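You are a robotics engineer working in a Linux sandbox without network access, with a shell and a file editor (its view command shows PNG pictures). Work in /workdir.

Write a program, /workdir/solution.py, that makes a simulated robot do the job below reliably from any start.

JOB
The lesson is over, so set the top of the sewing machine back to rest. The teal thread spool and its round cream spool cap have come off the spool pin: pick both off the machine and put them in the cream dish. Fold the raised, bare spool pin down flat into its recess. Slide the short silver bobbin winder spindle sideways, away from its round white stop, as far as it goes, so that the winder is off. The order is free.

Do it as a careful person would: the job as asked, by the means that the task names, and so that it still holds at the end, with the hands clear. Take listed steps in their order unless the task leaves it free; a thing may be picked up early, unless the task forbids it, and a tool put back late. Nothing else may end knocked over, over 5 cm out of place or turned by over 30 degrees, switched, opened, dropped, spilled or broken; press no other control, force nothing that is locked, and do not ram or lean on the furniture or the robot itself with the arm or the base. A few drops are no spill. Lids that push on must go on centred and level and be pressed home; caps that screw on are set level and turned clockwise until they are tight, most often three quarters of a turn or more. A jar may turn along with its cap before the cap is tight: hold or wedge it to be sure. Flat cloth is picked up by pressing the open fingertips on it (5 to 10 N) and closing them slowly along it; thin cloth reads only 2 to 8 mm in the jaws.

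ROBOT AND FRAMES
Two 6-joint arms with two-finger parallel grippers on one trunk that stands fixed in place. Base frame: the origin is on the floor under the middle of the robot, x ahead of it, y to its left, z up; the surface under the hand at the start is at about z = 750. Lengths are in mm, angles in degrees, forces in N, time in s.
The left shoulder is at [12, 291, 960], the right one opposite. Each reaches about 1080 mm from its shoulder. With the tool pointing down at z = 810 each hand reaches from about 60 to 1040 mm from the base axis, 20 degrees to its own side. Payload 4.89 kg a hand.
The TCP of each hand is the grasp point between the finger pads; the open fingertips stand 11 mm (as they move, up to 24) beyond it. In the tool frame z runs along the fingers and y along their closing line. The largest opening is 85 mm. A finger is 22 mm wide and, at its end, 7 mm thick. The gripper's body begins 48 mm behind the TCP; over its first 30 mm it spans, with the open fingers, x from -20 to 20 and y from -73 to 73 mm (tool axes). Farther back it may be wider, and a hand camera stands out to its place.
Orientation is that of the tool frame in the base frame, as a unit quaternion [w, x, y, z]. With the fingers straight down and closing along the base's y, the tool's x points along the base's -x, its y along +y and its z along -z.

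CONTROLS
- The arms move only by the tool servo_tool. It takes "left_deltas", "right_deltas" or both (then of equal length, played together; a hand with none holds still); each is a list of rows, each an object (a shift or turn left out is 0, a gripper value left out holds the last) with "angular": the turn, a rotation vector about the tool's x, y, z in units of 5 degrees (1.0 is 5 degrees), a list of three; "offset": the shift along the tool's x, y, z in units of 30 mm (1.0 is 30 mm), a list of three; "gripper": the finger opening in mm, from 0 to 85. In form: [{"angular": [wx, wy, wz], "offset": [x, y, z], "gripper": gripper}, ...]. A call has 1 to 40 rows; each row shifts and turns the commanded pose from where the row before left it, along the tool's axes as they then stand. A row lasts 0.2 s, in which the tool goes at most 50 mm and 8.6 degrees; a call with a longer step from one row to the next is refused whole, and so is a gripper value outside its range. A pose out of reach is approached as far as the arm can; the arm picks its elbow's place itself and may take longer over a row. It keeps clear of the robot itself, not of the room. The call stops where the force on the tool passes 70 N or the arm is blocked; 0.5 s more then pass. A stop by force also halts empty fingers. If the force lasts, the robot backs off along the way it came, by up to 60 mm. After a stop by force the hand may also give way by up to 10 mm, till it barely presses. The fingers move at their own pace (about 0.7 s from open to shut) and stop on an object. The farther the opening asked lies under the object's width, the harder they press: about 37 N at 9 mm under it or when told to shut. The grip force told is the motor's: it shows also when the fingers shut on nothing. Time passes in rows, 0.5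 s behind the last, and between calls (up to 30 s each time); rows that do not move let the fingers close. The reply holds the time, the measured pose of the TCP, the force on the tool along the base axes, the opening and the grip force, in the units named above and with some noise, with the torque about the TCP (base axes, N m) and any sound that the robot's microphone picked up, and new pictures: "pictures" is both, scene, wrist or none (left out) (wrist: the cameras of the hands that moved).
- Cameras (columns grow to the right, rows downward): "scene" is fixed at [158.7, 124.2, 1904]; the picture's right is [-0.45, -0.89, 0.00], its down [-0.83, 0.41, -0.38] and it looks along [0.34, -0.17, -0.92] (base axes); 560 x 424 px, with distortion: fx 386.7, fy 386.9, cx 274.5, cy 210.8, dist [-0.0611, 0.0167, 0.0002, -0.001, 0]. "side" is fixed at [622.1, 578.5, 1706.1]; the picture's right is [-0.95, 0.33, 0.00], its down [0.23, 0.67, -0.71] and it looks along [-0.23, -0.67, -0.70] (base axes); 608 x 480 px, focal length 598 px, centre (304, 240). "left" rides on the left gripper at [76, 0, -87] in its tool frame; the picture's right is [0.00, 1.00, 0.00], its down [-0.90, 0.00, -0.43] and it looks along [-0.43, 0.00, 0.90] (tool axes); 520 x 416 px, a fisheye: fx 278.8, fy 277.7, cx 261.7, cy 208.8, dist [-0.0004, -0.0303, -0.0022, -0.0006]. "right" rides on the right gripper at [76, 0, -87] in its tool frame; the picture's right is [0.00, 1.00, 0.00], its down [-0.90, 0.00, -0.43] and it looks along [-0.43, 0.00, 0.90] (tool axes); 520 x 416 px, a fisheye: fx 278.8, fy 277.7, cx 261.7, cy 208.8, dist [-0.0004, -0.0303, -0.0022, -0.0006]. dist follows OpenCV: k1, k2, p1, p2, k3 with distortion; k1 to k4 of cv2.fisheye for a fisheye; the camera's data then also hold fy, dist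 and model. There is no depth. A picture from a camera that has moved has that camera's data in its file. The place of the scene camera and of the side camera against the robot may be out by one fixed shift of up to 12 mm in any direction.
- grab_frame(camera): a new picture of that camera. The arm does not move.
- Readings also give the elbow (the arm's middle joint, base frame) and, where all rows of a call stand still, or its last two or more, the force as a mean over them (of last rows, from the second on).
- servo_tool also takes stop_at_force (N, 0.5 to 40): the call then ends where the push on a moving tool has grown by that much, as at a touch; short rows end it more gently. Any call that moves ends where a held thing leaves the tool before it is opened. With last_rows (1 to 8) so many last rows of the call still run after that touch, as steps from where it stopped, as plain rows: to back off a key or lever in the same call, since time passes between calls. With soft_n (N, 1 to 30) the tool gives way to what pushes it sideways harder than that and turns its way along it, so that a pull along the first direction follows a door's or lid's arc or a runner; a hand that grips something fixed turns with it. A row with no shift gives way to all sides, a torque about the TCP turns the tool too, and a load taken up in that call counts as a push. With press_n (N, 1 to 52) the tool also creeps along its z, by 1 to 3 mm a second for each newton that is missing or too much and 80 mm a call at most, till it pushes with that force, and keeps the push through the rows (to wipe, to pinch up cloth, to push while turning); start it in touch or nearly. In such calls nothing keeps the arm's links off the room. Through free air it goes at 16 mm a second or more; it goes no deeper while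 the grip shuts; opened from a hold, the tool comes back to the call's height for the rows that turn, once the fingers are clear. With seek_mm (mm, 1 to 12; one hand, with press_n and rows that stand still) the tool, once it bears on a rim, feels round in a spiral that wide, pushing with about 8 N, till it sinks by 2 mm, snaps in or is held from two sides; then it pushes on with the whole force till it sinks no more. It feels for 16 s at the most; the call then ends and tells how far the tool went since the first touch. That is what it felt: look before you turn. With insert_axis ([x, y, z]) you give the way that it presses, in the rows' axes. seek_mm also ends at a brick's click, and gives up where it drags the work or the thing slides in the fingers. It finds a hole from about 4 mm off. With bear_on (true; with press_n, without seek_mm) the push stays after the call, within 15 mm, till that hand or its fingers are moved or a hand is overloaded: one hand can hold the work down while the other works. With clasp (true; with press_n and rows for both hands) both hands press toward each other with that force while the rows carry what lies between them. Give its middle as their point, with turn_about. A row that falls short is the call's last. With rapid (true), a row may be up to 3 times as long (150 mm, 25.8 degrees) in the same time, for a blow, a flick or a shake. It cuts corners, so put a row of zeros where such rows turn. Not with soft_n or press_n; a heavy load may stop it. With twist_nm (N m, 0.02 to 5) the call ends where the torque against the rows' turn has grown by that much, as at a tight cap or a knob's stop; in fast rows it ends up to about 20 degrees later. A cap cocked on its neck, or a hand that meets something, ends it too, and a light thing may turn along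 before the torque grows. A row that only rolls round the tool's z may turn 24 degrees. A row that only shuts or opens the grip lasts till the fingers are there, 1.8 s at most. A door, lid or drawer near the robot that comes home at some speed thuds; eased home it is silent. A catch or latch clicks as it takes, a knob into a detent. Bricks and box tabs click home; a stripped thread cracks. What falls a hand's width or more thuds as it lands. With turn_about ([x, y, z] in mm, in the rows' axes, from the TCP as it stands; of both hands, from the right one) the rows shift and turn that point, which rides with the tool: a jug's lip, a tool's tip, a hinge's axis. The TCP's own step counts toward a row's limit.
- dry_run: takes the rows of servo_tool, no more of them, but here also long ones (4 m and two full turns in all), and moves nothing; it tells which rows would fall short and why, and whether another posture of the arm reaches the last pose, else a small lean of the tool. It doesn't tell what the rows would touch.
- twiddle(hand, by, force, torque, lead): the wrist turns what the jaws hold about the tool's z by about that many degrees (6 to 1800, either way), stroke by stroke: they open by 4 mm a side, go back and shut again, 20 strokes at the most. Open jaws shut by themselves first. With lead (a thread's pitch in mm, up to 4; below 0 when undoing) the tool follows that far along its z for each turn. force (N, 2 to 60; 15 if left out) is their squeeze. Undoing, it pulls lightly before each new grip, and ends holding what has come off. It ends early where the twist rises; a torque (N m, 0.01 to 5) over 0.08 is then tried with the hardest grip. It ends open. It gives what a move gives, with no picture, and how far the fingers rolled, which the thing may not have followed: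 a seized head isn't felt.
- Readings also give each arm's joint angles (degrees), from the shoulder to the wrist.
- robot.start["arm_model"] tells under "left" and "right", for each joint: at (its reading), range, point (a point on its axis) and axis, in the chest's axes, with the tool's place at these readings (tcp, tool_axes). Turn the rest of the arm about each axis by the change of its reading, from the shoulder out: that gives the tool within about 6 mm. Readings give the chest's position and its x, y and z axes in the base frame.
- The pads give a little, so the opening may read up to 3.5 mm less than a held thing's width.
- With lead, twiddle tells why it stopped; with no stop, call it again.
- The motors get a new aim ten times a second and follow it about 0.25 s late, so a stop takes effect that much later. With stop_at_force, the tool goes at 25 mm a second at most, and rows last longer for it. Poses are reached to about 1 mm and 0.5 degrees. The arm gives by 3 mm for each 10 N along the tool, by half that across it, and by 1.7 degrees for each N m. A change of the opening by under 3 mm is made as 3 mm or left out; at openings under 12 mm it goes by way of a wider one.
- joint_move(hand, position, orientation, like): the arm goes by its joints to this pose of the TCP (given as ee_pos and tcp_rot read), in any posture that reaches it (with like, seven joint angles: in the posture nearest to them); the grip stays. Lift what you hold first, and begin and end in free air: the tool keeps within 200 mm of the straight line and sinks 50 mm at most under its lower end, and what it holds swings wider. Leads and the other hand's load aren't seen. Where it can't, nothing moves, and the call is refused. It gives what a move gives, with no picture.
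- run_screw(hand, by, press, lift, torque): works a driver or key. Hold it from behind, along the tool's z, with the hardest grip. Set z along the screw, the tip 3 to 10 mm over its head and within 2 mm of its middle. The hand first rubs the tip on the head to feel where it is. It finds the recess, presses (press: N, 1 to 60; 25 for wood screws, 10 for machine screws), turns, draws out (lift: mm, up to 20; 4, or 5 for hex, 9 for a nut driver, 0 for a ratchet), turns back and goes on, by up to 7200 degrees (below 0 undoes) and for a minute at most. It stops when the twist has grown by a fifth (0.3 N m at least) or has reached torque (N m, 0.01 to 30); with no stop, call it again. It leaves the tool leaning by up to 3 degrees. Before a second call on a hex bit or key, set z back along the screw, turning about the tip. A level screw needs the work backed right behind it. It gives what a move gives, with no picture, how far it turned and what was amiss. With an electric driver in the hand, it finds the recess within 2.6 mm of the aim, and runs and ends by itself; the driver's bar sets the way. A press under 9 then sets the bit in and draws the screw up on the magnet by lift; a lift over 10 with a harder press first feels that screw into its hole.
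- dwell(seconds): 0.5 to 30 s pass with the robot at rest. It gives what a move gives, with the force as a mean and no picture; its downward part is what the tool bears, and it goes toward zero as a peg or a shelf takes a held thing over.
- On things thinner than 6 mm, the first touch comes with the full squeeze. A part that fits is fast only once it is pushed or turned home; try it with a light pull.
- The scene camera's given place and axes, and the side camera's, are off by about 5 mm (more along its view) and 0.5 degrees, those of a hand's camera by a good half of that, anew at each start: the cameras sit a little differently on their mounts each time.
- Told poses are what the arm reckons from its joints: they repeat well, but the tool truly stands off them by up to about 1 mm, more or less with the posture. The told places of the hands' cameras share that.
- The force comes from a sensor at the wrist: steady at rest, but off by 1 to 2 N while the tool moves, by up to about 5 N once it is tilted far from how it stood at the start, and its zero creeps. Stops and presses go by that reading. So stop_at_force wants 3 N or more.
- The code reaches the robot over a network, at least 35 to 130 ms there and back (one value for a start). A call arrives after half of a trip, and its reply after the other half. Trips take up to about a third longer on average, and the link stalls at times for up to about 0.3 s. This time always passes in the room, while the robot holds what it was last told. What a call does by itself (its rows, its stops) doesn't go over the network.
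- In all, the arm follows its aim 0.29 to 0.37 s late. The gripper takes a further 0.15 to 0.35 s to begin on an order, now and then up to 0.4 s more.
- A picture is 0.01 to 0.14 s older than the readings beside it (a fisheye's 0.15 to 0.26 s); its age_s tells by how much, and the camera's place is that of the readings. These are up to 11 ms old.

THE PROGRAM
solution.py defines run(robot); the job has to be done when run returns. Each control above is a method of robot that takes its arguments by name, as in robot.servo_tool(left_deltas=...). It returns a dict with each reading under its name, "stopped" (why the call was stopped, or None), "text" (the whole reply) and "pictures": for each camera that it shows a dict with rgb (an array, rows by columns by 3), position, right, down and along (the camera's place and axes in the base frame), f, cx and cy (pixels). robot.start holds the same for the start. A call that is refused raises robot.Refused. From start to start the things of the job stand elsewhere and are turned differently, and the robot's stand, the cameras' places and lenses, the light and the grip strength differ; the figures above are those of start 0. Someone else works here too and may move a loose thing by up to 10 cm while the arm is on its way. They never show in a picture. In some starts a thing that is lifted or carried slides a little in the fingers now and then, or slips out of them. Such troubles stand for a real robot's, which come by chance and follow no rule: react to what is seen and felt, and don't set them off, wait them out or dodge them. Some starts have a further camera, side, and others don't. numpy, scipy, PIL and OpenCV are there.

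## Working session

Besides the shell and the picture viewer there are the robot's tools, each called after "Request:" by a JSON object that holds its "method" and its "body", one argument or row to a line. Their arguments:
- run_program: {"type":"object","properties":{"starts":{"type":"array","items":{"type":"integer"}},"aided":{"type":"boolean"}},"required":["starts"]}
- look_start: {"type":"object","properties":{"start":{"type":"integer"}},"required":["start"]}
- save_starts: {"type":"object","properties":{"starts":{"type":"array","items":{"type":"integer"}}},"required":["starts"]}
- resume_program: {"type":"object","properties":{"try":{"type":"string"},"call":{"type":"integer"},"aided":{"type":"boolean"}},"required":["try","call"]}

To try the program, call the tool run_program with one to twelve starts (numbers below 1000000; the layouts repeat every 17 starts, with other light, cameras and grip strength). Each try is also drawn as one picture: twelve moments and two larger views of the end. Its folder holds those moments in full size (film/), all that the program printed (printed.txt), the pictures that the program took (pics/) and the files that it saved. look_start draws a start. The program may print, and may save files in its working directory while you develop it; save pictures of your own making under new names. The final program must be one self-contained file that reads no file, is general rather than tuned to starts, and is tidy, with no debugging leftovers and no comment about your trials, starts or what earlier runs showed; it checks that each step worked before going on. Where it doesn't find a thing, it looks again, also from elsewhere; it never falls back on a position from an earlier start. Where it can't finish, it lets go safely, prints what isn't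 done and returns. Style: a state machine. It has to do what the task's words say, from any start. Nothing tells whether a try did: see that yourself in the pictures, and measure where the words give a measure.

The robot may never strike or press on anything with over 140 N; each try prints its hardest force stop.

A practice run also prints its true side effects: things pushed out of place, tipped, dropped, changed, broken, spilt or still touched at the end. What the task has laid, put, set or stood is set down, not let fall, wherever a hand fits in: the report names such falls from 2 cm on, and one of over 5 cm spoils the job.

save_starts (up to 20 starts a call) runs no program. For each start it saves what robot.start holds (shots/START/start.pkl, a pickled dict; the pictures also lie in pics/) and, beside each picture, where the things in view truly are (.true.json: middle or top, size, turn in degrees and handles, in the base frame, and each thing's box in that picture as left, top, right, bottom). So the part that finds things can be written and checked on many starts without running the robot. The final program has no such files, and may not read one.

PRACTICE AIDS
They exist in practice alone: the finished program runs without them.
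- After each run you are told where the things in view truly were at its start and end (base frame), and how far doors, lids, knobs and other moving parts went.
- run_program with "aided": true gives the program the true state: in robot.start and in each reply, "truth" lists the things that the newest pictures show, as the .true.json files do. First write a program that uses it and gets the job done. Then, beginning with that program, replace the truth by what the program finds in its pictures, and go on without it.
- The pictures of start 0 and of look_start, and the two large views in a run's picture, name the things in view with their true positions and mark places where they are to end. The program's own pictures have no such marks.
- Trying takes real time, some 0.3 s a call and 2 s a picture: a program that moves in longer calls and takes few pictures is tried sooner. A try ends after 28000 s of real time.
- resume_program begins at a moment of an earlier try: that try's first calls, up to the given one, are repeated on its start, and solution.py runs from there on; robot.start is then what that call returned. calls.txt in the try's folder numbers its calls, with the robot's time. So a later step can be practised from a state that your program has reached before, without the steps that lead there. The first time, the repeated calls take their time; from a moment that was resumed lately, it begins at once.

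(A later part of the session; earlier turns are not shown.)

Request:
{"method": "run_program", "body": {
  "starts": [969252,276405,425905,607501,115295,641130,279485,16306,816313]
}}

```text
start 969252: the program ran to its end; ended at 249 s after 169 calls; force stops 0; side effects: none; picture: runs/027_start969252/film.png
truly, at the start (base frame, mm): spool cap middle [628.0, 29.0, 1025.0], turned 90.0 degrees; button dish middle [396.0, -7.0, 767.0], turned 109.0 degrees; thread spool middle [626.0, -29.0, 1030.0], turned 180.0 degrees; spool pin middle [628.0, -55.0, 1080.0], turned to 80.0 degrees (shut 0.0, open 80.0); winder spindle middle [594.0, -119.0, 1054.0], turned to 0.0 degrees (shut 0.0, open 360.0); stitch width dial middle [559.0, -93.0, 1020.0], turned to -0.0 degrees (shut 0.0, open 88.0); stitch length dial middle [531.0, -90.0, 984.0], turned to 100.0 degrees (shut 0.0, open 200.0); thread tension dial middle [558.0, 105.0, 1020.0], turned to 41.1 degrees (shut 0.0, open 110.0); needle position dial middle [558.0, 18.0, 1020.0], turned to 24.0 degrees (shut 0.0, open 48.0); handwheel middle [604.0, -203.0, 987.0], turned to -0.0 degrees (shut 0.0, open 360.0); carrying handle middle [641.0, 7.0, 1040.0], turned to -0.0 degrees (shut 0.0, open 90.0); stitch selector dial middle [531.0, -121.0, 904.0], turned to 60.0 degrees (shut 0.0, open 180.0); reverse lever middle [532.0, -73.0, 910.0], slid to -0.0 (shut 0.0, open 20.0)
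truly, at the end (base frame, mm): spool cap middle [416.0, -7.0, 764.0], turned 93.0 degrees; button dish middle [396.0, -7.0, 767.0], turned 109.0 degrees; thread spool middle [380.0, -7.0, 769.0], turned 1.0 degrees; spool pin middle [628.0, -23.0, 1042.0], turned to -0.0 degrees (shut 0.0, open 80.0); bobbin winder middle [594.0, -112.0, 1045.0], slid to 0.0 (shut 0.0, open 7.0); needle position dial middle [559.0, 18.0, 1020.0], turned to 24.0 degrees (shut 0.0, open 48.0); winder spindle middle [594.0, -112.0, 1054.0], turned to 1.4 degrees (shut 0.0, open 360.0); stitch width dial middle [559.0, -93.0, 1020.0], turned to -0.0 degrees (shut 0.0, open 88.0); thread tension dial middle [558.0, 105.0, 1020.0], turned to 41.1 degrees (shut 0.0, open 110.0); carrying handle middle [641.0, 7.0, 1040.0], turned to -0.0 degrees (shut 0.0, open 90.0); stitch length dial middle [531.0, -90.0, 984.0], turned to 100.0 degrees (shut 0.0, open 200.0); thread take-up lever middle [541.0, 151.0, 1022.0], slid to 0.2 (shut 0.0, open 34.0); reverse lever middle [532.0, -73.0, 910.0], slid to -0.0 (shut 0.0, open 20.0); handwheel middle [605.0, -203.0, 987.0], turned to -0.0 degrees (shut 0.0, open 360.0); stitch selector dial middle [531.0, -121.0, 904.0], turned to 60.0 degrees (shut 0.0, open 180.0); sewing machine middle [600.0, 0.0, 902.0], turned -90.0 degrees
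truly, parts that move: spool pin turns from 0 (shut) to 80 (open) degrees: 80 at the start, -0 to 80 on the way, -0 at the end; winder spindle turns from 0 (shut) to 360 (open) degrees: 0 at the start, 0 to 1.5 on the way, 1.4 at the end; stitch width dial turns from 0 (shut) to 88 (open) degrees: -0 at the start, -0 to -0 on the way, -0 at the end; stitch length dial turns from 0 (shut) to 200 (open) degrees: 100 at the start, 100 to 100 on the way, 100 at the end; thread tension dial turns from 0 (shut) to 110 (open) degrees: 41.1 at the start, 41.1 to 41.1 on the way, 41.1 at the end; needle position dial turns from 0 (shut) to 48 (open) degrees: 24 at the start, 24 to 24 on the way, 24 at the end; handwheel turns from 0 (shut) to 360 (open) degrees: -0 at the start, -0 to -0 on the way, -0 at the end; carrying handle turns from 0 (shut) to 90 (open) degrees: -0 at the start, -0 to -0 on the way, -0 at the end
All done.

start 276405: the program ran to its end; ended at 257 s after 166 calls; force stops 0; side effects: none; picture: runs/027_start276405/film.png
truly, at the start (base frame, mm): spool cap middle [628.0, 29.0, 1025.0], turned 90.0 degrees; button dish middle [403.0, -52.0, 767.0], turned 50.0 degrees; thread spool middle [626.0, -29.0, 1030.0], turned 180.0 degrees; spool pin middle [628.0, -55.0, 1080.0], turned to 80.0 degrees (shut 0.0, open 80.0); winder spindle middle [594.0, -119.0, 1054.0], turned to 0.0 degrees (shut 0.0, open 360.0); stitch width dial middle [559.0, -92.0, 1020.0], turned to -0.0 degrees (shut 0.0, open 88.0); stitch length dial middle [531.0, -90.0, 984.0], turned to 100.0 degrees (shut 0.0, open 200.0); handwheel middle [604.0, -203.0, 987.0], turned to -0.0 degrees (shut 0.0, open 360.0); thread tension dial middle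 [558.0, 105.0, 1020.0], turned to 41.1 degrees (shut 0.0, open 110.0); needle position dial middle [558.0, 18.0, 1020.0], turned to 24.0 degrees (shut 0.0, open 48.0); carrying handle middle [641.0, 8.0, 1040.0], turned to -0.0 degrees (shut 0.0, open 90.0); stitch selector dial middle [531.0, -121.0, 904.0], turned to 60.0 degrees (shut 0.0, open 180.0); reverse lever middle [532.0, -73.0, 910.0], slid to -0.0 (shut 0.0, open 20.0)
truly, at the end (base frame, mm): spool cap middle [424.0, -52.0, 764.0], turned 95.0 degrees; button dish middle [403.0, -52.0, 767.0], turned 50.0 degrees; thread spool middle [388.0, -52.0, 770.0], turned 0.0 degrees; spool pin middle [628.0, -23.0, 1042.0], turned to -0.0 degrees (shut 0.0, open 80.0); bobbin winder middle [594.0, -112.0, 1045.0], slid to 0.0 (shut 0.0, open 7.0); needle position dial middle [558.0, 18.0, 1020.0], turned to 24.0 degrees (shut 0.0, open 48.0); winder spindle middle [594.0, -112.0, 1054.0], turned to 1.8 degrees (shut 0.0, open 360.0); stitch width dial middle [559.0, -92.0, 1020.0], turned to -0.0 degrees (shut 0.0, open 88.0); thread tension dial middle [558.0, 105.0, 1020.0], turned to 41.1 degrees (shut 0.0, open 110.0); carrying handle middle [641.0, 8.0, 1040.0], turned to -0.0 degrees (shut 0.0, open 90.0); stitch length dial middle [531.0, -90.0, 984.0], turned to 100.0 degrees (shut 0.0, open 200.0); thread take-up lever middle [541.0, 151.0, 1022.0], slid to 0.2 (shut 0.0, open 34.0); reverse lever middle [532.0, -73.0, 910.0], slid to -0.0 (shut 0.0, open 20.0); handwheel middle [604.0, -203.0, 987.0], turned to -0.0 degrees (shut 0.0, open 360.0); stitch selector dial middle [531.0, -121.0, 904.0], turned to 60.0 degrees (shut 0.0, open 180.0); sewing machine middle [600.0, 0.0, 902.0], turned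 -90.0 degrees
truly, parts that move: spool pin turns from 0 (shut) to 80 (open) degrees: 80 at the start, -0 to 80 on the way, -0 at the end; winder spindle turns from 0 (shut) to 360 (open) degrees: 0 at the start, 0 to 1.8 on the way, 1.8 at the end; stitch width dial turns from 0 (shut) to 88 (open) degrees: -0 at the start, -0 to -0 on the way, -0 at the end; stitch length dial turns from 0 (shut) to 200 (open) degrees: 100 at the start, 100 to 100 on the way, 100 at the end; handwheel turns from 0 (shut) to 360 (open) degrees: -0 at the start, -0 to -0 on the way, -0 at the end; thread tension dial turns from 0 (shut) to 110 (open) degrees: 41.1 at the start, 41.1 to 41.1 on the way, 41.1 at the end; needle position dial turns from 0 (shut) to 48 (open) degrees: 24 at the start, 24 to 24 on the way, 24 at the end; carrying handle turns from 0 (shut) to 90 (open) degrees: -0 at the start, -0 to -0 on the way, -0 at the end
All done.

start 425905: the program ran to its end; ended at 260 s after 168 calls; force stops 0; side effects: none; picture: runs/027_start425905/film.png
truly, at the start (base frame, mm): spool cap middle [678.0, 79.0, 1025.0], turned 90.0 degrees; button dish middle [475.0, 216.0, 767.0], turned -11.0 degrees; thread spool middle [678.0, 21.0, 1031.0], turned 180.0 degrees; spool pin middle [678.0, -5.0, 1080.0], turned to 80.0 degrees (shut 0.0, open 80.0); bobbin winder middle [644.0, -69.0, 1045.0], slid to 7.0 (shut 0.0, open 7.0); winder spindle middle [644.0, -69.0, 1054.0], turned to 0.0 degrees (shut 0.0, open 360.0); stitch width dial middle [609.0, -43.0, 1020.0], turned to -0.0 degrees (shut 0.0, open 88.0); stitch length dial middle [581.0, -40.0, 984.0], turned to 100.0 degrees (shut 0.0, open 200.0); needle position dial middle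 [608.0, 68.0, 1020.0], turned to 24.0 degrees (shut 0.0, open 48.0); thread tension dial middle [608.0, 155.0, 1020.0], turned to 41.1 degrees (shut 0.0, open 110.0); handwheel middle [654.0, -153.0, 987.0], turned to -0.0 degrees (shut 0.0, open 360.0); carrying handle middle [691.0, 57.0, 1040.0], turned to -0.0 degrees (shut 0.0, open 90.0); stitch selector dial middle [581.0, -71.0, 904.0], turned to 60.0 degrees (shut 0.0, open 180.0); reverse lever middle [582.0, -23.0, 910.0], slid to -0.0 (shut 0.0, open 20.0)
truly, at the end (base frame, mm): spool cap middle [496.0, 216.0, 764.0], turned 90.0 degrees; button dish middle [475.0, 216.0, 767.0], turned -11.0 degrees; thread spool middle [462.0, 215.0, 770.0], turned -180.0 degrees; spool pin middle [679.0, 27.0, 1042.0], turned to -0.0 degrees (shut 0.0, open 80.0); bobbin winder middle [644.0, -63.0, 1045.0], slid to 0.0 (shut 0.0, open 7.0); needle position dial middle [609.0, 68.0, 1020.0], turned to 24.0 degrees (shut 0.0, open 48.0); winder spindle middle [644.0, -63.0, 1054.0], turned to 3.2 degrees (shut 0.0, open 360.0); stitch width dial middle [609.0, -43.0, 1020.0], turned to -0.0 degrees (shut 0.0, open 88.0); thread tension dial middle [609.0, 155.0, 1020.0], turned to 41.1 degrees (shut 0.0, open 110.0); carrying handle middle [692.0, 57.0, 1040.0], turned to -0.0 degrees (shut 0.0, open 90.0); stitch length dial middle [582.0, -41.0, 984.0], turned to 100.0 degrees (shut 0.0, open 200.0); thread take-up lever middle [591.0, 201.0, 1022.0], slid to 0.2 (shut 0.0, open 34.0); reverse lever middle [583.0, -23.0, 910.0], slid to -0.0 (shut 0.0, open 20.0); handwheel middle [655.0, -153.0, 987.0], turned to 0.0 degrees (shut 0.0, open 360.0); stitch selector dial middle [582.0, -71.0, 904.0], turned to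 60.0 degrees (shut 0.0, open 180.0); sewing machine middle [651.0, 50.0, 902.0], turned -90.0 degrees
truly, parts that move: spool pin turns from 0 (shut) to 80 (open) degrees: 80 at the start, -0 to 80 on the way, -0 at the end; bobbin winder slides from 0 (shut) to 7 (open) mm: 7 at the start, -0 to 7 on the way, 0 at the end; winder spindle turns from 0 (shut) to 360 (open) degrees: 0 at the start, 0 to 3.3 on the way, 3.2 at the end; stitch width dial turns from 0 (shut) to 88 (open) degrees: -0 at the start, -0 to -0 on the way, -0 at the end; stitch length dial turns from 0 (shut) to 200 (open) degrees: 100 at the start, 100 to 100 on the way, 100 at the end; needle position dial turns from 0 (shut) to 48 (open) degrees: 24 at the start, 24 to 24 on the way, 24 at the end; thread tension dial turns from 0 (shut) to 110 (open) degrees: 41.1 at the start, 41.1 to 41.1 on the way, 41.1 at the end; handwheel turns from 0 (shut) to 360 (open) degrees: -0 at the start, -0 to -0 on the way, 0 at the end
All done.

start 607501: the program ran to its end; ended at 254 s after 166 calls; force stops 0; side effects: none; picture: runs/027_start607501/film.png
truly, at the start (base frame, mm): spool cap middle [678.0, 29.0, 1025.0], turned 90.0 degrees; button dish middle [459.0, 43.0, 767.0], turned 65.0 degrees; thread spool middle [677.0, -29.0, 1031.0], turned 180.0 degrees; spool pin middle [678.0, -55.0, 1080.0], turned to 80.0 degrees (shut 0.0, open 80.0); thread tension dial middle [608.0, 105.0, 1020.0], turned to 41.1 degrees (shut 0.0, open 110.0); needle position dial middle [608.0, 18.0, 1020.0], turned to 24.0 degrees (shut 0.0, open 48.0); winder spindle middle [644.0, -119.0, 1054.0], turned to 0.0 degrees (shut 0.0, open 360.0); stitch width dial middle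 [609.0, -93.0, 1020.0], turned to -0.0 degrees (shut 0.0, open 88.0); stitch length dial middle [581.0, -90.0, 984.0], turned to 100.0 degrees (shut 0.0, open 200.0); carrying handle middle [691.0, 7.0, 1040.0], turned to -0.0 degrees (shut 0.0, open 90.0)
truly, at the end (base frame, mm): spool cap middle [478.0, 44.0, 764.0], turned 99.0 degrees; button dish middle [459.0, 43.0, 767.0], turned 65.0 degrees; thread spool middle [444.0, 43.0, 770.0], turned 0.0 degrees; spool pin middle [678.0, -23.0, 1042.0], turned to -0.0 degrees (shut 0.0, open 80.0); bobbin winder middle [644.0, -112.0, 1045.0], slid to 0.0 (shut 0.0, open 7.0); needle position dial middle [608.0, 18.0, 1020.0], turned to 24.0 degrees (shut 0.0, open 48.0); winder spindle middle [644.0, -112.0, 1054.0], turned to -0.0 degrees (shut 0.0, open 360.0); stitch width dial middle [609.0, -93.0, 1020.0], turned to -0.0 degrees (shut 0.0, open 88.0); thread tension dial middle [608.0, 105.0, 1020.0], turned to 41.1 degrees (shut 0.0, open 110.0); carrying handle middle [691.0, 7.0, 1040.0], turned to -0.0 degrees (shut 0.0, open 90.0); stitch length dial middle [581.0, -90.0, 984.0], turned to 100.0 degrees (shut 0.0, open 200.0); thread take-up lever middle [591.0, 151.0, 1022.0], slid to 0.2 (shut 0.0, open 34.0); reverse lever middle [582.0, -73.0, 910.0], slid to -0.0 (shut 0.0, open 20.0); handwheel middle [654.0, -203.0, 987.0], turned to 0.0 degrees (shut 0.0, open 360.0); stitch selector dial middle [581.0, -121.0, 904.0], turned to 60.0 degrees (shut 0.0, open 180.0); sewing machine middle [650.0, 0.0, 902.0], turned -90.0 degrees
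truly, parts that move: spool pin turns from 0 (shut) to 80 (open) degrees: 80 at the start, -0 to 80 on the way, -0 at the end; thread tension dial turns from 0 (shut) to 110 (open) degrees: 41.1 at the start, 41.1 to 41.1 on the way, 41.1 at the end; needle position dial turns from 0 (shut) to 48 (open) degrees: 24 at the start, 24 to 24 on the way, 24 at the end; winder spindle turns from 0 (shut) to 360 (open) degrees: 0 at the start, 0 to 0 on the way, -0 at the end; stitch width dial turns from 0 (shut) to 88 (open) degrees: -0 at the start, -0 to -0 on the way, -0 at the end; stitch length dial turns from 0 (shut) to 200 (open) degrees: 100 at the start, 100 to 100 on the way, 100 at the end; carrying handle turns from 0 (shut) to 90 (open) degrees: -0 at the start, -0 to -0 on the way, -0 at the end; reverse lever slides from 0 (shut) to 20 (open) mm: -0 at the start, -0 to -0 on the way, -0 at the end
All done.

start 115295: the program ran to its end; ended at 258 s after 173 calls; force stops 0; side effects: none; picture: runs/027_start115295/film.png
truly, at the start (base frame, mm): spool cap middle [728.0, 79.0, 1025.0], turned 90.0 degrees; button dish middle [520.0, -48.0, 767.0], turned 147.0 degrees; thread spool middle [726.0, 21.0, 1030.0], turned 180.0 degrees; spool pin middle [728.0, -5.0, 1080.0], turned to 80.0 degrees (shut 0.0, open 80.0); winder spindle middle [694.0, -69.0, 1054.0], turned to 0.0 degrees (shut 0.0, open 360.0); stitch width dial middle [659.0, -43.0, 1020.0], turned to -0.0 degrees (shut 0.0, open 88.0); stitch length dial middle [631.0, -40.0, 984.0], turned to 100.0 degrees (shut 0.0, open 200.0); thread tension dial middle [658.0, 155.0, 1020.0], turned to 41.1 degrees (shut 0.0, open 110.0)
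truly, at the end (base frame, mm): spool cap middle [540.0, -47.0, 764.0], turned 101.0 degrees; button dish middle [521.0, -48.0, 767.0], turned 148.0 degrees; thread spool middle [505.0, -48.0, 770.0], turned 0.0 degrees; spool pin middle [728.0, 27.0, 1042.0], turned to -0.0 degrees (shut 0.0, open 80.0); bobbin winder middle [694.0, -63.0, 1045.0], slid to 0.0 (shut 0.0, open 7.0); needle position dial middle [659.0, 68.0, 1020.0], turned to 24.0 degrees (shut 0.0, open 48.0); winder spindle middle [694.0, -63.0, 1054.0], turned to 1.6 degrees (shut 0.0, open 360.0); stitch width dial middle [659.0, -43.0, 1020.0], turned to -0.0 degrees (shut 0.0, open 88.0); thread tension dial middle [658.0, 155.0, 1020.0], turned to 41.1 degrees (shut 0.0, open 110.0); carrying handle middle [741.0, 57.0, 1040.0], turned to -0.0 degrees (shut 0.0, open 90.0); stitch length dial middle [631.0, -40.0, 984.0], turned to 100.0 degrees (shut 0.0, open 200.0); thread take-up lever middle [641.0, 201.0, 1022.0], slid to 0.2 (shut 0.0, open 34.0); reverse lever middle [632.0, -23.0, 910.0], slid to -0.0 (shut 0.0, open 20.0); handwheel middle [705.0, -153.0, 987.0], turned to -0.0 degrees (shut 0.0, open 360.0); stitch selector dial middle [631.0, -71.0, 904.0], turned to 60.0 degrees (shut 0.0, open 180.0); sewing machine middle [700.0, 50.0, 902.0], turned -90.0 degrees
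truly, parts that move: spool pin turns from 0 (shut) to 80 (open) degrees: 80 at the start, -0 to 80 on the way, -0 at the end; winder spindle turns from 0 (shut) to 360 (open) degrees: 0 at the start, 0 to 1.7 on the way, 1.6 at the end; stitch width dial turns from 0 (shut) to 88 (open) degrees: -0 at the start, -0 to -0 on the way, -0 at the end; stitch length dial turns from 0 (shut) to 200 (open) degrees: 100 at the start, 100 to 100 on the way, 100 at the end; thread tension dial turns from 0 (shut) to 110 (open) degrees: 41.1 at the start, 41.1 to 41.1 on the way, 41.1 at the end; needle position dial turns from 0 (shut) to 48 (open) degrees: 24 at the start, 24 to 24 on the way, 24 at the end; carrying handle turns from 0 (shut) to 90 (open) degrees: -0 at the start, -0 to -0 on the way, -0 at the end; reverse lever slides from 0 (shut) to 20 (open) mm: -0 at the start, -0 to -0 on the way, -0 at the end
All done.

start 641130: the program ran to its end; ended at 250 s after 169 calls; force stops 0; side effects: none; picture: runs/027_start641130/film.png
truly, at the start (base frame, mm): spool cap middle [678.0, 79.0, 1025.0], turned 90.0 degrees; button dish middle [478.0, 83.0, 767.0], turned -92.0 degrees; thread spool middle [676.0, 21.0, 1030.0], turned 180.0 degrees; spool pin middle [678.0, -5.0, 1080.0], turned to 80.0 degrees (shut 0.0, open 80.0); thread tension dial middle [608.0, 155.0, 1020.0], turned to 41.1 degrees (shut 0.0, open 110.0); needle position dial middle [608.0, 68.0, 1020.0], turned to 24.0 degrees (shut 0.0, open 48.0); winder spindle middle [644.0, -69.0, 1054.0], turned to 0.0 degrees (shut 0.0, open 360.0); stitch width dial middle [609.0, -42.0, 1020.0], turned to -0.0 degrees (shut 0.0, open 88.0); stitch length dial middle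 [581.0, -40.0, 984.0], turned to 100.0 degrees (shut 0.0, open 200.0); carrying handle middle [691.0, 58.0, 1040.0], turned to -0.0 degrees (shut 0.0, open 90.0)
truly, at the end (base frame, mm): spool cap middle [499.0, 83.0, 764.0], turned 86.0 degrees; button dish middle [479.0, 83.0, 767.0], turned -92.0 degrees; thread spool middle [464.0, 83.0, 770.0], turned 2.0 degrees; spool pin middle [679.0, 27.0, 1042.0], turned to -0.0 degrees (shut 0.0, open 80.0); bobbin winder middle [644.0, -62.0, 1045.0], slid to 0.0 (shut 0.0, open 7.0); needle position dial middle [609.0, 68.0, 1020.0], turned to 24.0 degrees (shut 0.0, open 48.0); winder spindle middle [644.0, -62.0, 1054.0], turned to 2.8 degrees (shut 0.0, open 360.0); stitch width dial middle [609.0, -43.0, 1020.0], turned to -0.0 degrees (shut 0.0, open 88.0); thread tension dial middle [608.0, 155.0, 1020.0], turned to 41.1 degrees (shut 0.0, open 110.0); carrying handle middle [691.0, 58.0, 1040.0], turned to -0.0 degrees (shut 0.0, open 90.0); stitch length dial middle [581.0, -40.0, 984.0], turned to 100.0 degrees (shut 0.0, open 200.0); thread take-up lever middle [591.0, 201.0, 1022.0], slid to 0.2 (shut 0.0, open 34.0); reverse lever middle [582.0, -23.0, 910.0], slid to -0.0 (shut 0.0, open 20.0); handwheel middle [655.0, -153.0, 987.0], turned to 0.0 degrees (shut 0.0, open 360.0); stitch selector dial middle [581.0, -71.0, 904.0], turned to 60.0 degrees (shut 0.0, open 180.0); sewing machine middle [650.0, 50.0, 902.0], turned -90.0 degrees
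truly, parts that move: spool pin turns from 0 (shut) to 80 (open) degrees: 80 at the start, -0 to 80 on the way, -0 at the end; thread tension dial turns from 0 (shut) to 110 (open) degrees: 41.1 at the start, 41.1 to 41.1 on the way, 41.1 at the end; needle position dial turns from 0 (shut) to 48 (open) degrees: 24 at the start, 24 to 24 on the way, 24 at the end; winder spindle turns from 0 (shut) to 360 (open) degrees: 0 at the start, 0 to 2.8 on the way, 2.8 at the end; stitch width dial turns from 0 (shut) to 88 (open) degrees: -0 at the start, -0 to -0 on the way, -0 at the end; stitch length dial turns from 0 (shut) to 200 (open) degrees: 100 at the start, 100 to 100 on the way, 100 at the end; carrying handle turns from 0 (shut) to 90 (open) degrees: -0 at the start, -0 to -0 on the way, -0 at the end; handwheel turns from 0 (shut) to 360 (open) degrees: -0 at the start, -0 to -0 on the way, 0 at the end
All done.

start 279485: the program ran to its end; ended at 246 s after 171 calls; force stops 0; side effects: none; picture: runs/027_start279485/film.png
truly, at the start (base frame, mm): spool cap middle [628.0, 29.0, 1025.0], turned 90.0 degrees; button dish middle [444.0, 140.0, 767.0], turned -95.0 degrees; thread spool middle [626.0, -29.0, 1031.0], turned 180.0 degrees; spool pin middle [628.0, -55.0, 1080.0], turned to 80.0 degrees (shut 0.0, open 80.0); winder spindle middle [594.0, -119.0, 1054.0], turned to 0.0 degrees (shut 0.0, open 360.0); thread tension dial middle [558.0, 105.0, 1020.0], turned to 41.1 degrees (shut 0.0, open 110.0); stitch width dial middle [559.0, -93.0, 1020.0], turned to -0.0 degrees (shut 0.0, open 88.0); stitch length dial middle [531.0, -90.0, 984.0], turned to 100.0 degrees (shut 0.0, open 200.0); needle position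 dial middle [558.0, 18.0, 1020.0], turned to 24.0 degrees (shut 0.0, open 48.0); handwheel middle [604.0, -203.0, 987.0], turned to -0.0 degrees (shut 0.0, open 360.0); carrying handle middle [641.0, 7.0, 1040.0], turned to -0.0 degrees (shut 0.0, open 90.0); stitch selector dial middle [531.0, -121.0, 904.0], turned to 60.0 degrees (shut 0.0, open 180.0); reverse lever middle [532.0, -73.0, 910.0], slid to -0.0 (shut 0.0, open 20.0)
truly, at the end (base frame, mm): spool cap middle [461.0, 141.0, 766.0], turned 76.0 degrees; button dish middle [445.0, 140.0, 767.0], turned -96.0 degrees; thread spool middle [429.0, 139.0, 770.0], turned 2.0 degrees; spool pin middle [628.0, -23.0, 1042.0], turned to -0.0 degrees (shut 0.0, open 80.0); bobbin winder middle [594.0, -112.0, 1045.0], slid to 0.0 (shut 0.0, open 7.0); needle position dial middle [558.0, 18.0, 1020.0], turned to 24.0 degrees (shut 0.0, open 48.0); winder spindle middle [594.0, -112.0, 1054.0], turned to 0.4 degrees (shut 0.0, open 360.0); stitch width dial middle [559.0, -93.0, 1020.0], turned to -0.0 degrees (shut 0.0, open 88.0); thread tension dial middle [558.0, 105.0, 1020.0], turned to 41.1 degrees (shut 0.0, open 110.0); carrying handle middle [641.0, 7.0, 1040.0], turned to -0.0 degrees (shut 0.0, open 90.0); stitch length dial middle [531.0, -90.0, 984.0], turned to 100.0 degrees (shut 0.0, open 200.0); thread take-up lever middle [541.0, 151.0, 1022.0], slid to 0.2 (shut 0.0, open 34.0); reverse lever middle [532.0, -73.0, 910.0], slid to -0.0 (shut 0.0, open 20.0); handwheel middle [604.0, -203.0, 987.0], turned to -0.0 degrees (shut 0.0, open 360.0); stitch selector dial middle [531.0, -121.0, 904.0], turned to 60.0 degrees (shut 0.0, open 180.0); sewing machine middle [600.0, 0.0, 902.0], turned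 -90.0 degrees
truly, parts that move: spool pin turns from 0 (shut) to 80 (open) degrees: 80 at the start, -0 to 80 on the way, -0 at the end; winder spindle turns from 0 (shut) to 360 (open) degrees: 0 at the start, 0 to 0.4 on the way, 0.4 at the end; thread tension dial turns from 0 (shut) to 110 (open) degrees: 41.1 at the start, 41.1 to 41.1 on the way, 41.1 at the end; stitch width dial turns from 0 (shut) to 88 (open) degrees: -0 at the start, -0 to -0 on the way, -0 at the end; stitch length dial turns from 0 (shut) to 200 (open) degrees: 100 at the start, 100 to 100 on the way, 100 at the end; needle position dial turns from 0 (shut) to 48 (open) degrees: 24 at the start, 24 to 24 on the way, 24 at the end; handwheel turns from 0 (shut) to 360 (open) degrees: -0 at the start, -0 to -0 on the way, -0 at the end; carrying handle turns from 0 (shut) to 90 (open) degrees: -0 at the start, -0 to -0 on the way, -0 at the end
All done.

start 16306: the program ran to its end; ended at 250 s after 167 calls; force stops 0; side effects: none; picture: runs/027_start16306/film.png
truly, at the start (base frame, mm): spool cap middle [678.0, 79.0, 1025.0], turned 90.0 degrees; button dish middle [477.0, 179.0, 767.0], turned 77.0 degrees; thread spool middle [676.0, 21.0, 1030.0], turned 180.0 degrees; spool pin middle [678.0, -5.0, 1080.0], turned to 80.0 degrees (shut 0.0, open 80.0); winder spindle middle [644.0, -69.0, 1054.0], turned to 0.0 degrees (shut 0.0, open 360.0); stitch width dial middle [609.0, -42.0, 1020.0], turned to -0.0 degrees (shut 0.0, open 88.0); stitch length dial middle [581.0, -40.0, 984.0], turned to 100.0 degrees (shut 0.0, open 200.0); thread tension dial middle [608.0, 155.0, 1020.0], turned to 41.1 degrees (shut 0.0, open 110.0); needle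 position dial middle [608.0, 68.0, 1020.0], turned to 24.0 degrees (shut 0.0, open 48.0); handwheel middle [654.0, -153.0, 987.0], turned to -0.0 degrees (shut 0.0, open 360.0)
truly, at the end (base frame, mm): spool cap middle [497.0, 179.0, 764.0], turned 104.0 degrees; button dish middle [477.0, 179.0, 767.0], turned 77.0 degrees; thread spool middle [463.0, 178.0, 770.0], turned 1.0 degrees; spool pin middle [678.0, 27.0, 1042.0], turned to -0.0 degrees (shut 0.0, open 80.0); bobbin winder middle [644.0, -62.0, 1045.0], slid to 0.0 (shut 0.0, open 7.0); needle position dial middle [608.0, 68.0, 1020.0], turned to 24.0 degrees (shut 0.0, open 48.0); winder spindle middle [644.0, -62.0, 1054.0], turned to 0.1 degrees (shut 0.0, open 360.0); stitch width dial middle [609.0, -42.0, 1020.0], turned to -0.0 degrees (shut 0.0, open 88.0); thread tension dial middle [608.0, 155.0, 1020.0], turned to 41.1 degrees (shut 0.0, open 110.0); carrying handle middle [691.0, 58.0, 1040.0], turned to -0.0 degrees (shut 0.0, open 90.0); stitch length dial middle [581.0, -40.0, 984.0], turned to 100.0 degrees (shut 0.0, open 200.0); thread take-up lever middle [591.0, 201.0, 1022.0], slid to 0.2 (shut 0.0, open 34.0); reverse lever middle [582.0, -23.0, 910.0], slid to -0.0 (shut 0.0, open 20.0); handwheel middle [654.0, -153.0, 987.0], turned to 0.0 degrees (shut 0.0, open 360.0); stitch selector dial middle [581.0, -71.0, 904.0], turned to 60.0 degrees (shut 0.0, open 180.0); sewing machine middle [650.0, 50.0, 902.0], turned -90.0 degrees
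truly, parts that move: spool pin turns from 0 (shut) to 80 (open) degrees: 80 at the start, -0 to 80 on the way, -0 at the end; winder spindle turns from 0 (shut) to 360 (open) degrees: 0 at the start, 0 to 0.2 on the way, 0.1 at the end; stitch width dial turns from 0 (shut) to 88 (open) degrees: -0 at the start, -0 to -0 on the way, -0 at the end; stitch length dial turns from 0 (shut) to 200 (open) degrees: 100 at the start, 100 to 100 on the way, 100 at the end; thread tension dial turns from 0 (shut) to 110 (open) degrees: 41.1 at the start, 41.1 to 41.1 on the way, 41.1 at the end; needle position dial turns from 0 (shut) to 48 (open) degrees: 24 at the start, 24 to 24 on the way, 24 at the end; handwheel turns from 0 (shut) to 360 (open) degrees: -0 at the start, -0 to -0 on the way, 0 at the end; carrying handle turns from 0 (shut) to 90 (open) degrees: -0 at the start, -0 to -0 on the way, -0 at the end
All done.

start 816313: the program ran to its end; ended at 256 s after 171 calls; force stops 0; side effects: none; picture: runs/027_start816313/film.png
truly, at the start (base frame, mm): spool cap middle [678.0, 79.0, 1025.0], turned 90.0 degrees; button dish middle [470.0, 94.0, 767.0], turned 165.0 degrees; thread spool middle [676.0, 21.0, 1031.0], turned 180.0 degrees; spool pin middle [678.0, -5.0, 1080.0], turned to 80.0 degrees (shut 0.0, open 80.0); winder spindle middle [644.0, -69.0, 1054.0], turned to 0.0 degrees (shut 0.0, open 360.0); stitch width dial middle [609.0, -43.0, 1020.0], turned to -0.0 degrees (shut 0.0, open 88.0); stitch length dial middle [581.0, -40.0, 984.0], turned to 100.0 degrees (shut 0.0, open 200.0); needle position dial middle [608.0, 68.0, 1020.0], turned to 24.0 degrees (shut 0.0, open 48.0); thread tension dial middle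 [608.0, 155.0, 1020.0], turned to 41.1 degrees (shut 0.0, open 110.0); handwheel middle [654.0, -153.0, 987.0], turned to -0.0 degrees (shut 0.0, open 360.0); carrying handle middle [691.0, 57.0, 1040.0], turned to -0.0 degrees (shut 0.0, open 90.0); stitch selector dial middle [581.0, -71.0, 904.0], turned to 60.0 degrees (shut 0.0, open 180.0); reverse lever middle [582.0, -23.0, 910.0], slid to -0.0 (shut 0.0, open 20.0)
truly, at the end (base frame, mm): spool cap middle [490.0, 94.0, 764.0], turned 86.0 degrees; button dish middle [471.0, 94.0, 767.0], turned 165.0 degrees; thread spool middle [456.0, 94.0, 770.0], turned 1.0 degrees; spool pin middle [678.0, 27.0, 1042.0], turned to -0.0 degrees (shut 0.0, open 80.0); bobbin winder middle [644.0, -63.0, 1045.0], slid to 0.0 (shut 0.0, open 7.0); needle position dial middle [609.0, 68.0, 1020.0], turned to 24.0 degrees (shut 0.0, open 48.0); winder spindle middle [644.0, -63.0, 1054.0], turned to 1.8 degrees (shut 0.0, open 360.0); stitch width dial middle [609.0, -43.0, 1020.0], turned to -0.0 degrees (shut 0.0, open 88.0); thread tension dial middle [608.0, 155.0, 1020.0], turned to 41.1 degrees (shut 0.0, open 110.0); carrying handle middle [691.0, 57.0, 1040.0], turned to -0.0 degrees (shut 0.0, open 90.0); stitch length dial middle [581.0, -40.0, 984.0], turned to 100.0 degrees (shut 0.0, open 200.0); thread take-up lever middle [591.0, 201.0, 1022.0], slid to 0.2 (shut 0.0, open 34.0); reverse lever middle [582.0, -23.0, 910.0], slid to -0.0 (shut 0.0, open 20.0); handwheel middle [655.0, -153.0, 987.0], turned to 0.0 degrees (shut 0.0, open 360.0); stitch selector dial middle [581.0, -71.0, 904.0], turned to 60.0 degrees (shut 0.0, open 180.0); sewing machine middle [650.0, 50.0, 902.0], turned -90.0 degrees
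truly, parts that move: spool pin turns from 0 (shut) to 80 (open) degrees: 80 at the start, -0 to 80 on the way, -0 at the end; winder spindle turns from 0 (shut) to 360 (open) degrees: 0 at the start, 0 to 1.9 on the way, 1.8 at the end; stitch width dial turns from 0 (shut) to 88 (open) degrees: -0 at the start, -0 to -0 on the way, -0 at the end; stitch length dial turns from 0 (shut) to 200 (open) degrees: 100 at the start, 100 to 100 on the way, 100 at the end; needle position dial turns from 0 (shut) to 48 (open) degrees: 24 at the start, 24 to 24 on the way, 24 at the end; thread tension dial turns from 0 (shut) to 110 (open) degrees: 41.1 at the start, 41.1 to 41.1 on the way, 41.1 at the end; handwheel turns from 0 (shut) to 360 (open) degrees: -0 at the start, -0 to -0 on the way, 0 at the end; carrying handle turns from 0 (shut) to 90 (open) degrees: -0 at the start, -0 to -0 on the way, -0 at the end
All done.
```

```bash
cd /workdir; md5sum solution.py final_candidate_2.py runs/027_start816313/solution.py; ls runs | tail -12
```

```text
1c85649068fbc191bceff04bc0c91f9a  solution.py
1c85649068fbc191bceff04bc0c91f9a  final_candidate_2.py
1c85649068fbc191bceff04bc0c91f9a  runs/027_start816313/solution.py
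024_start936420
025_start590685
026_start590685
027_start115295
027_start16306
027_start276405
027_start279485
027_start425905
027_start607501
027_start641130
027_start816313
027_start969252
```

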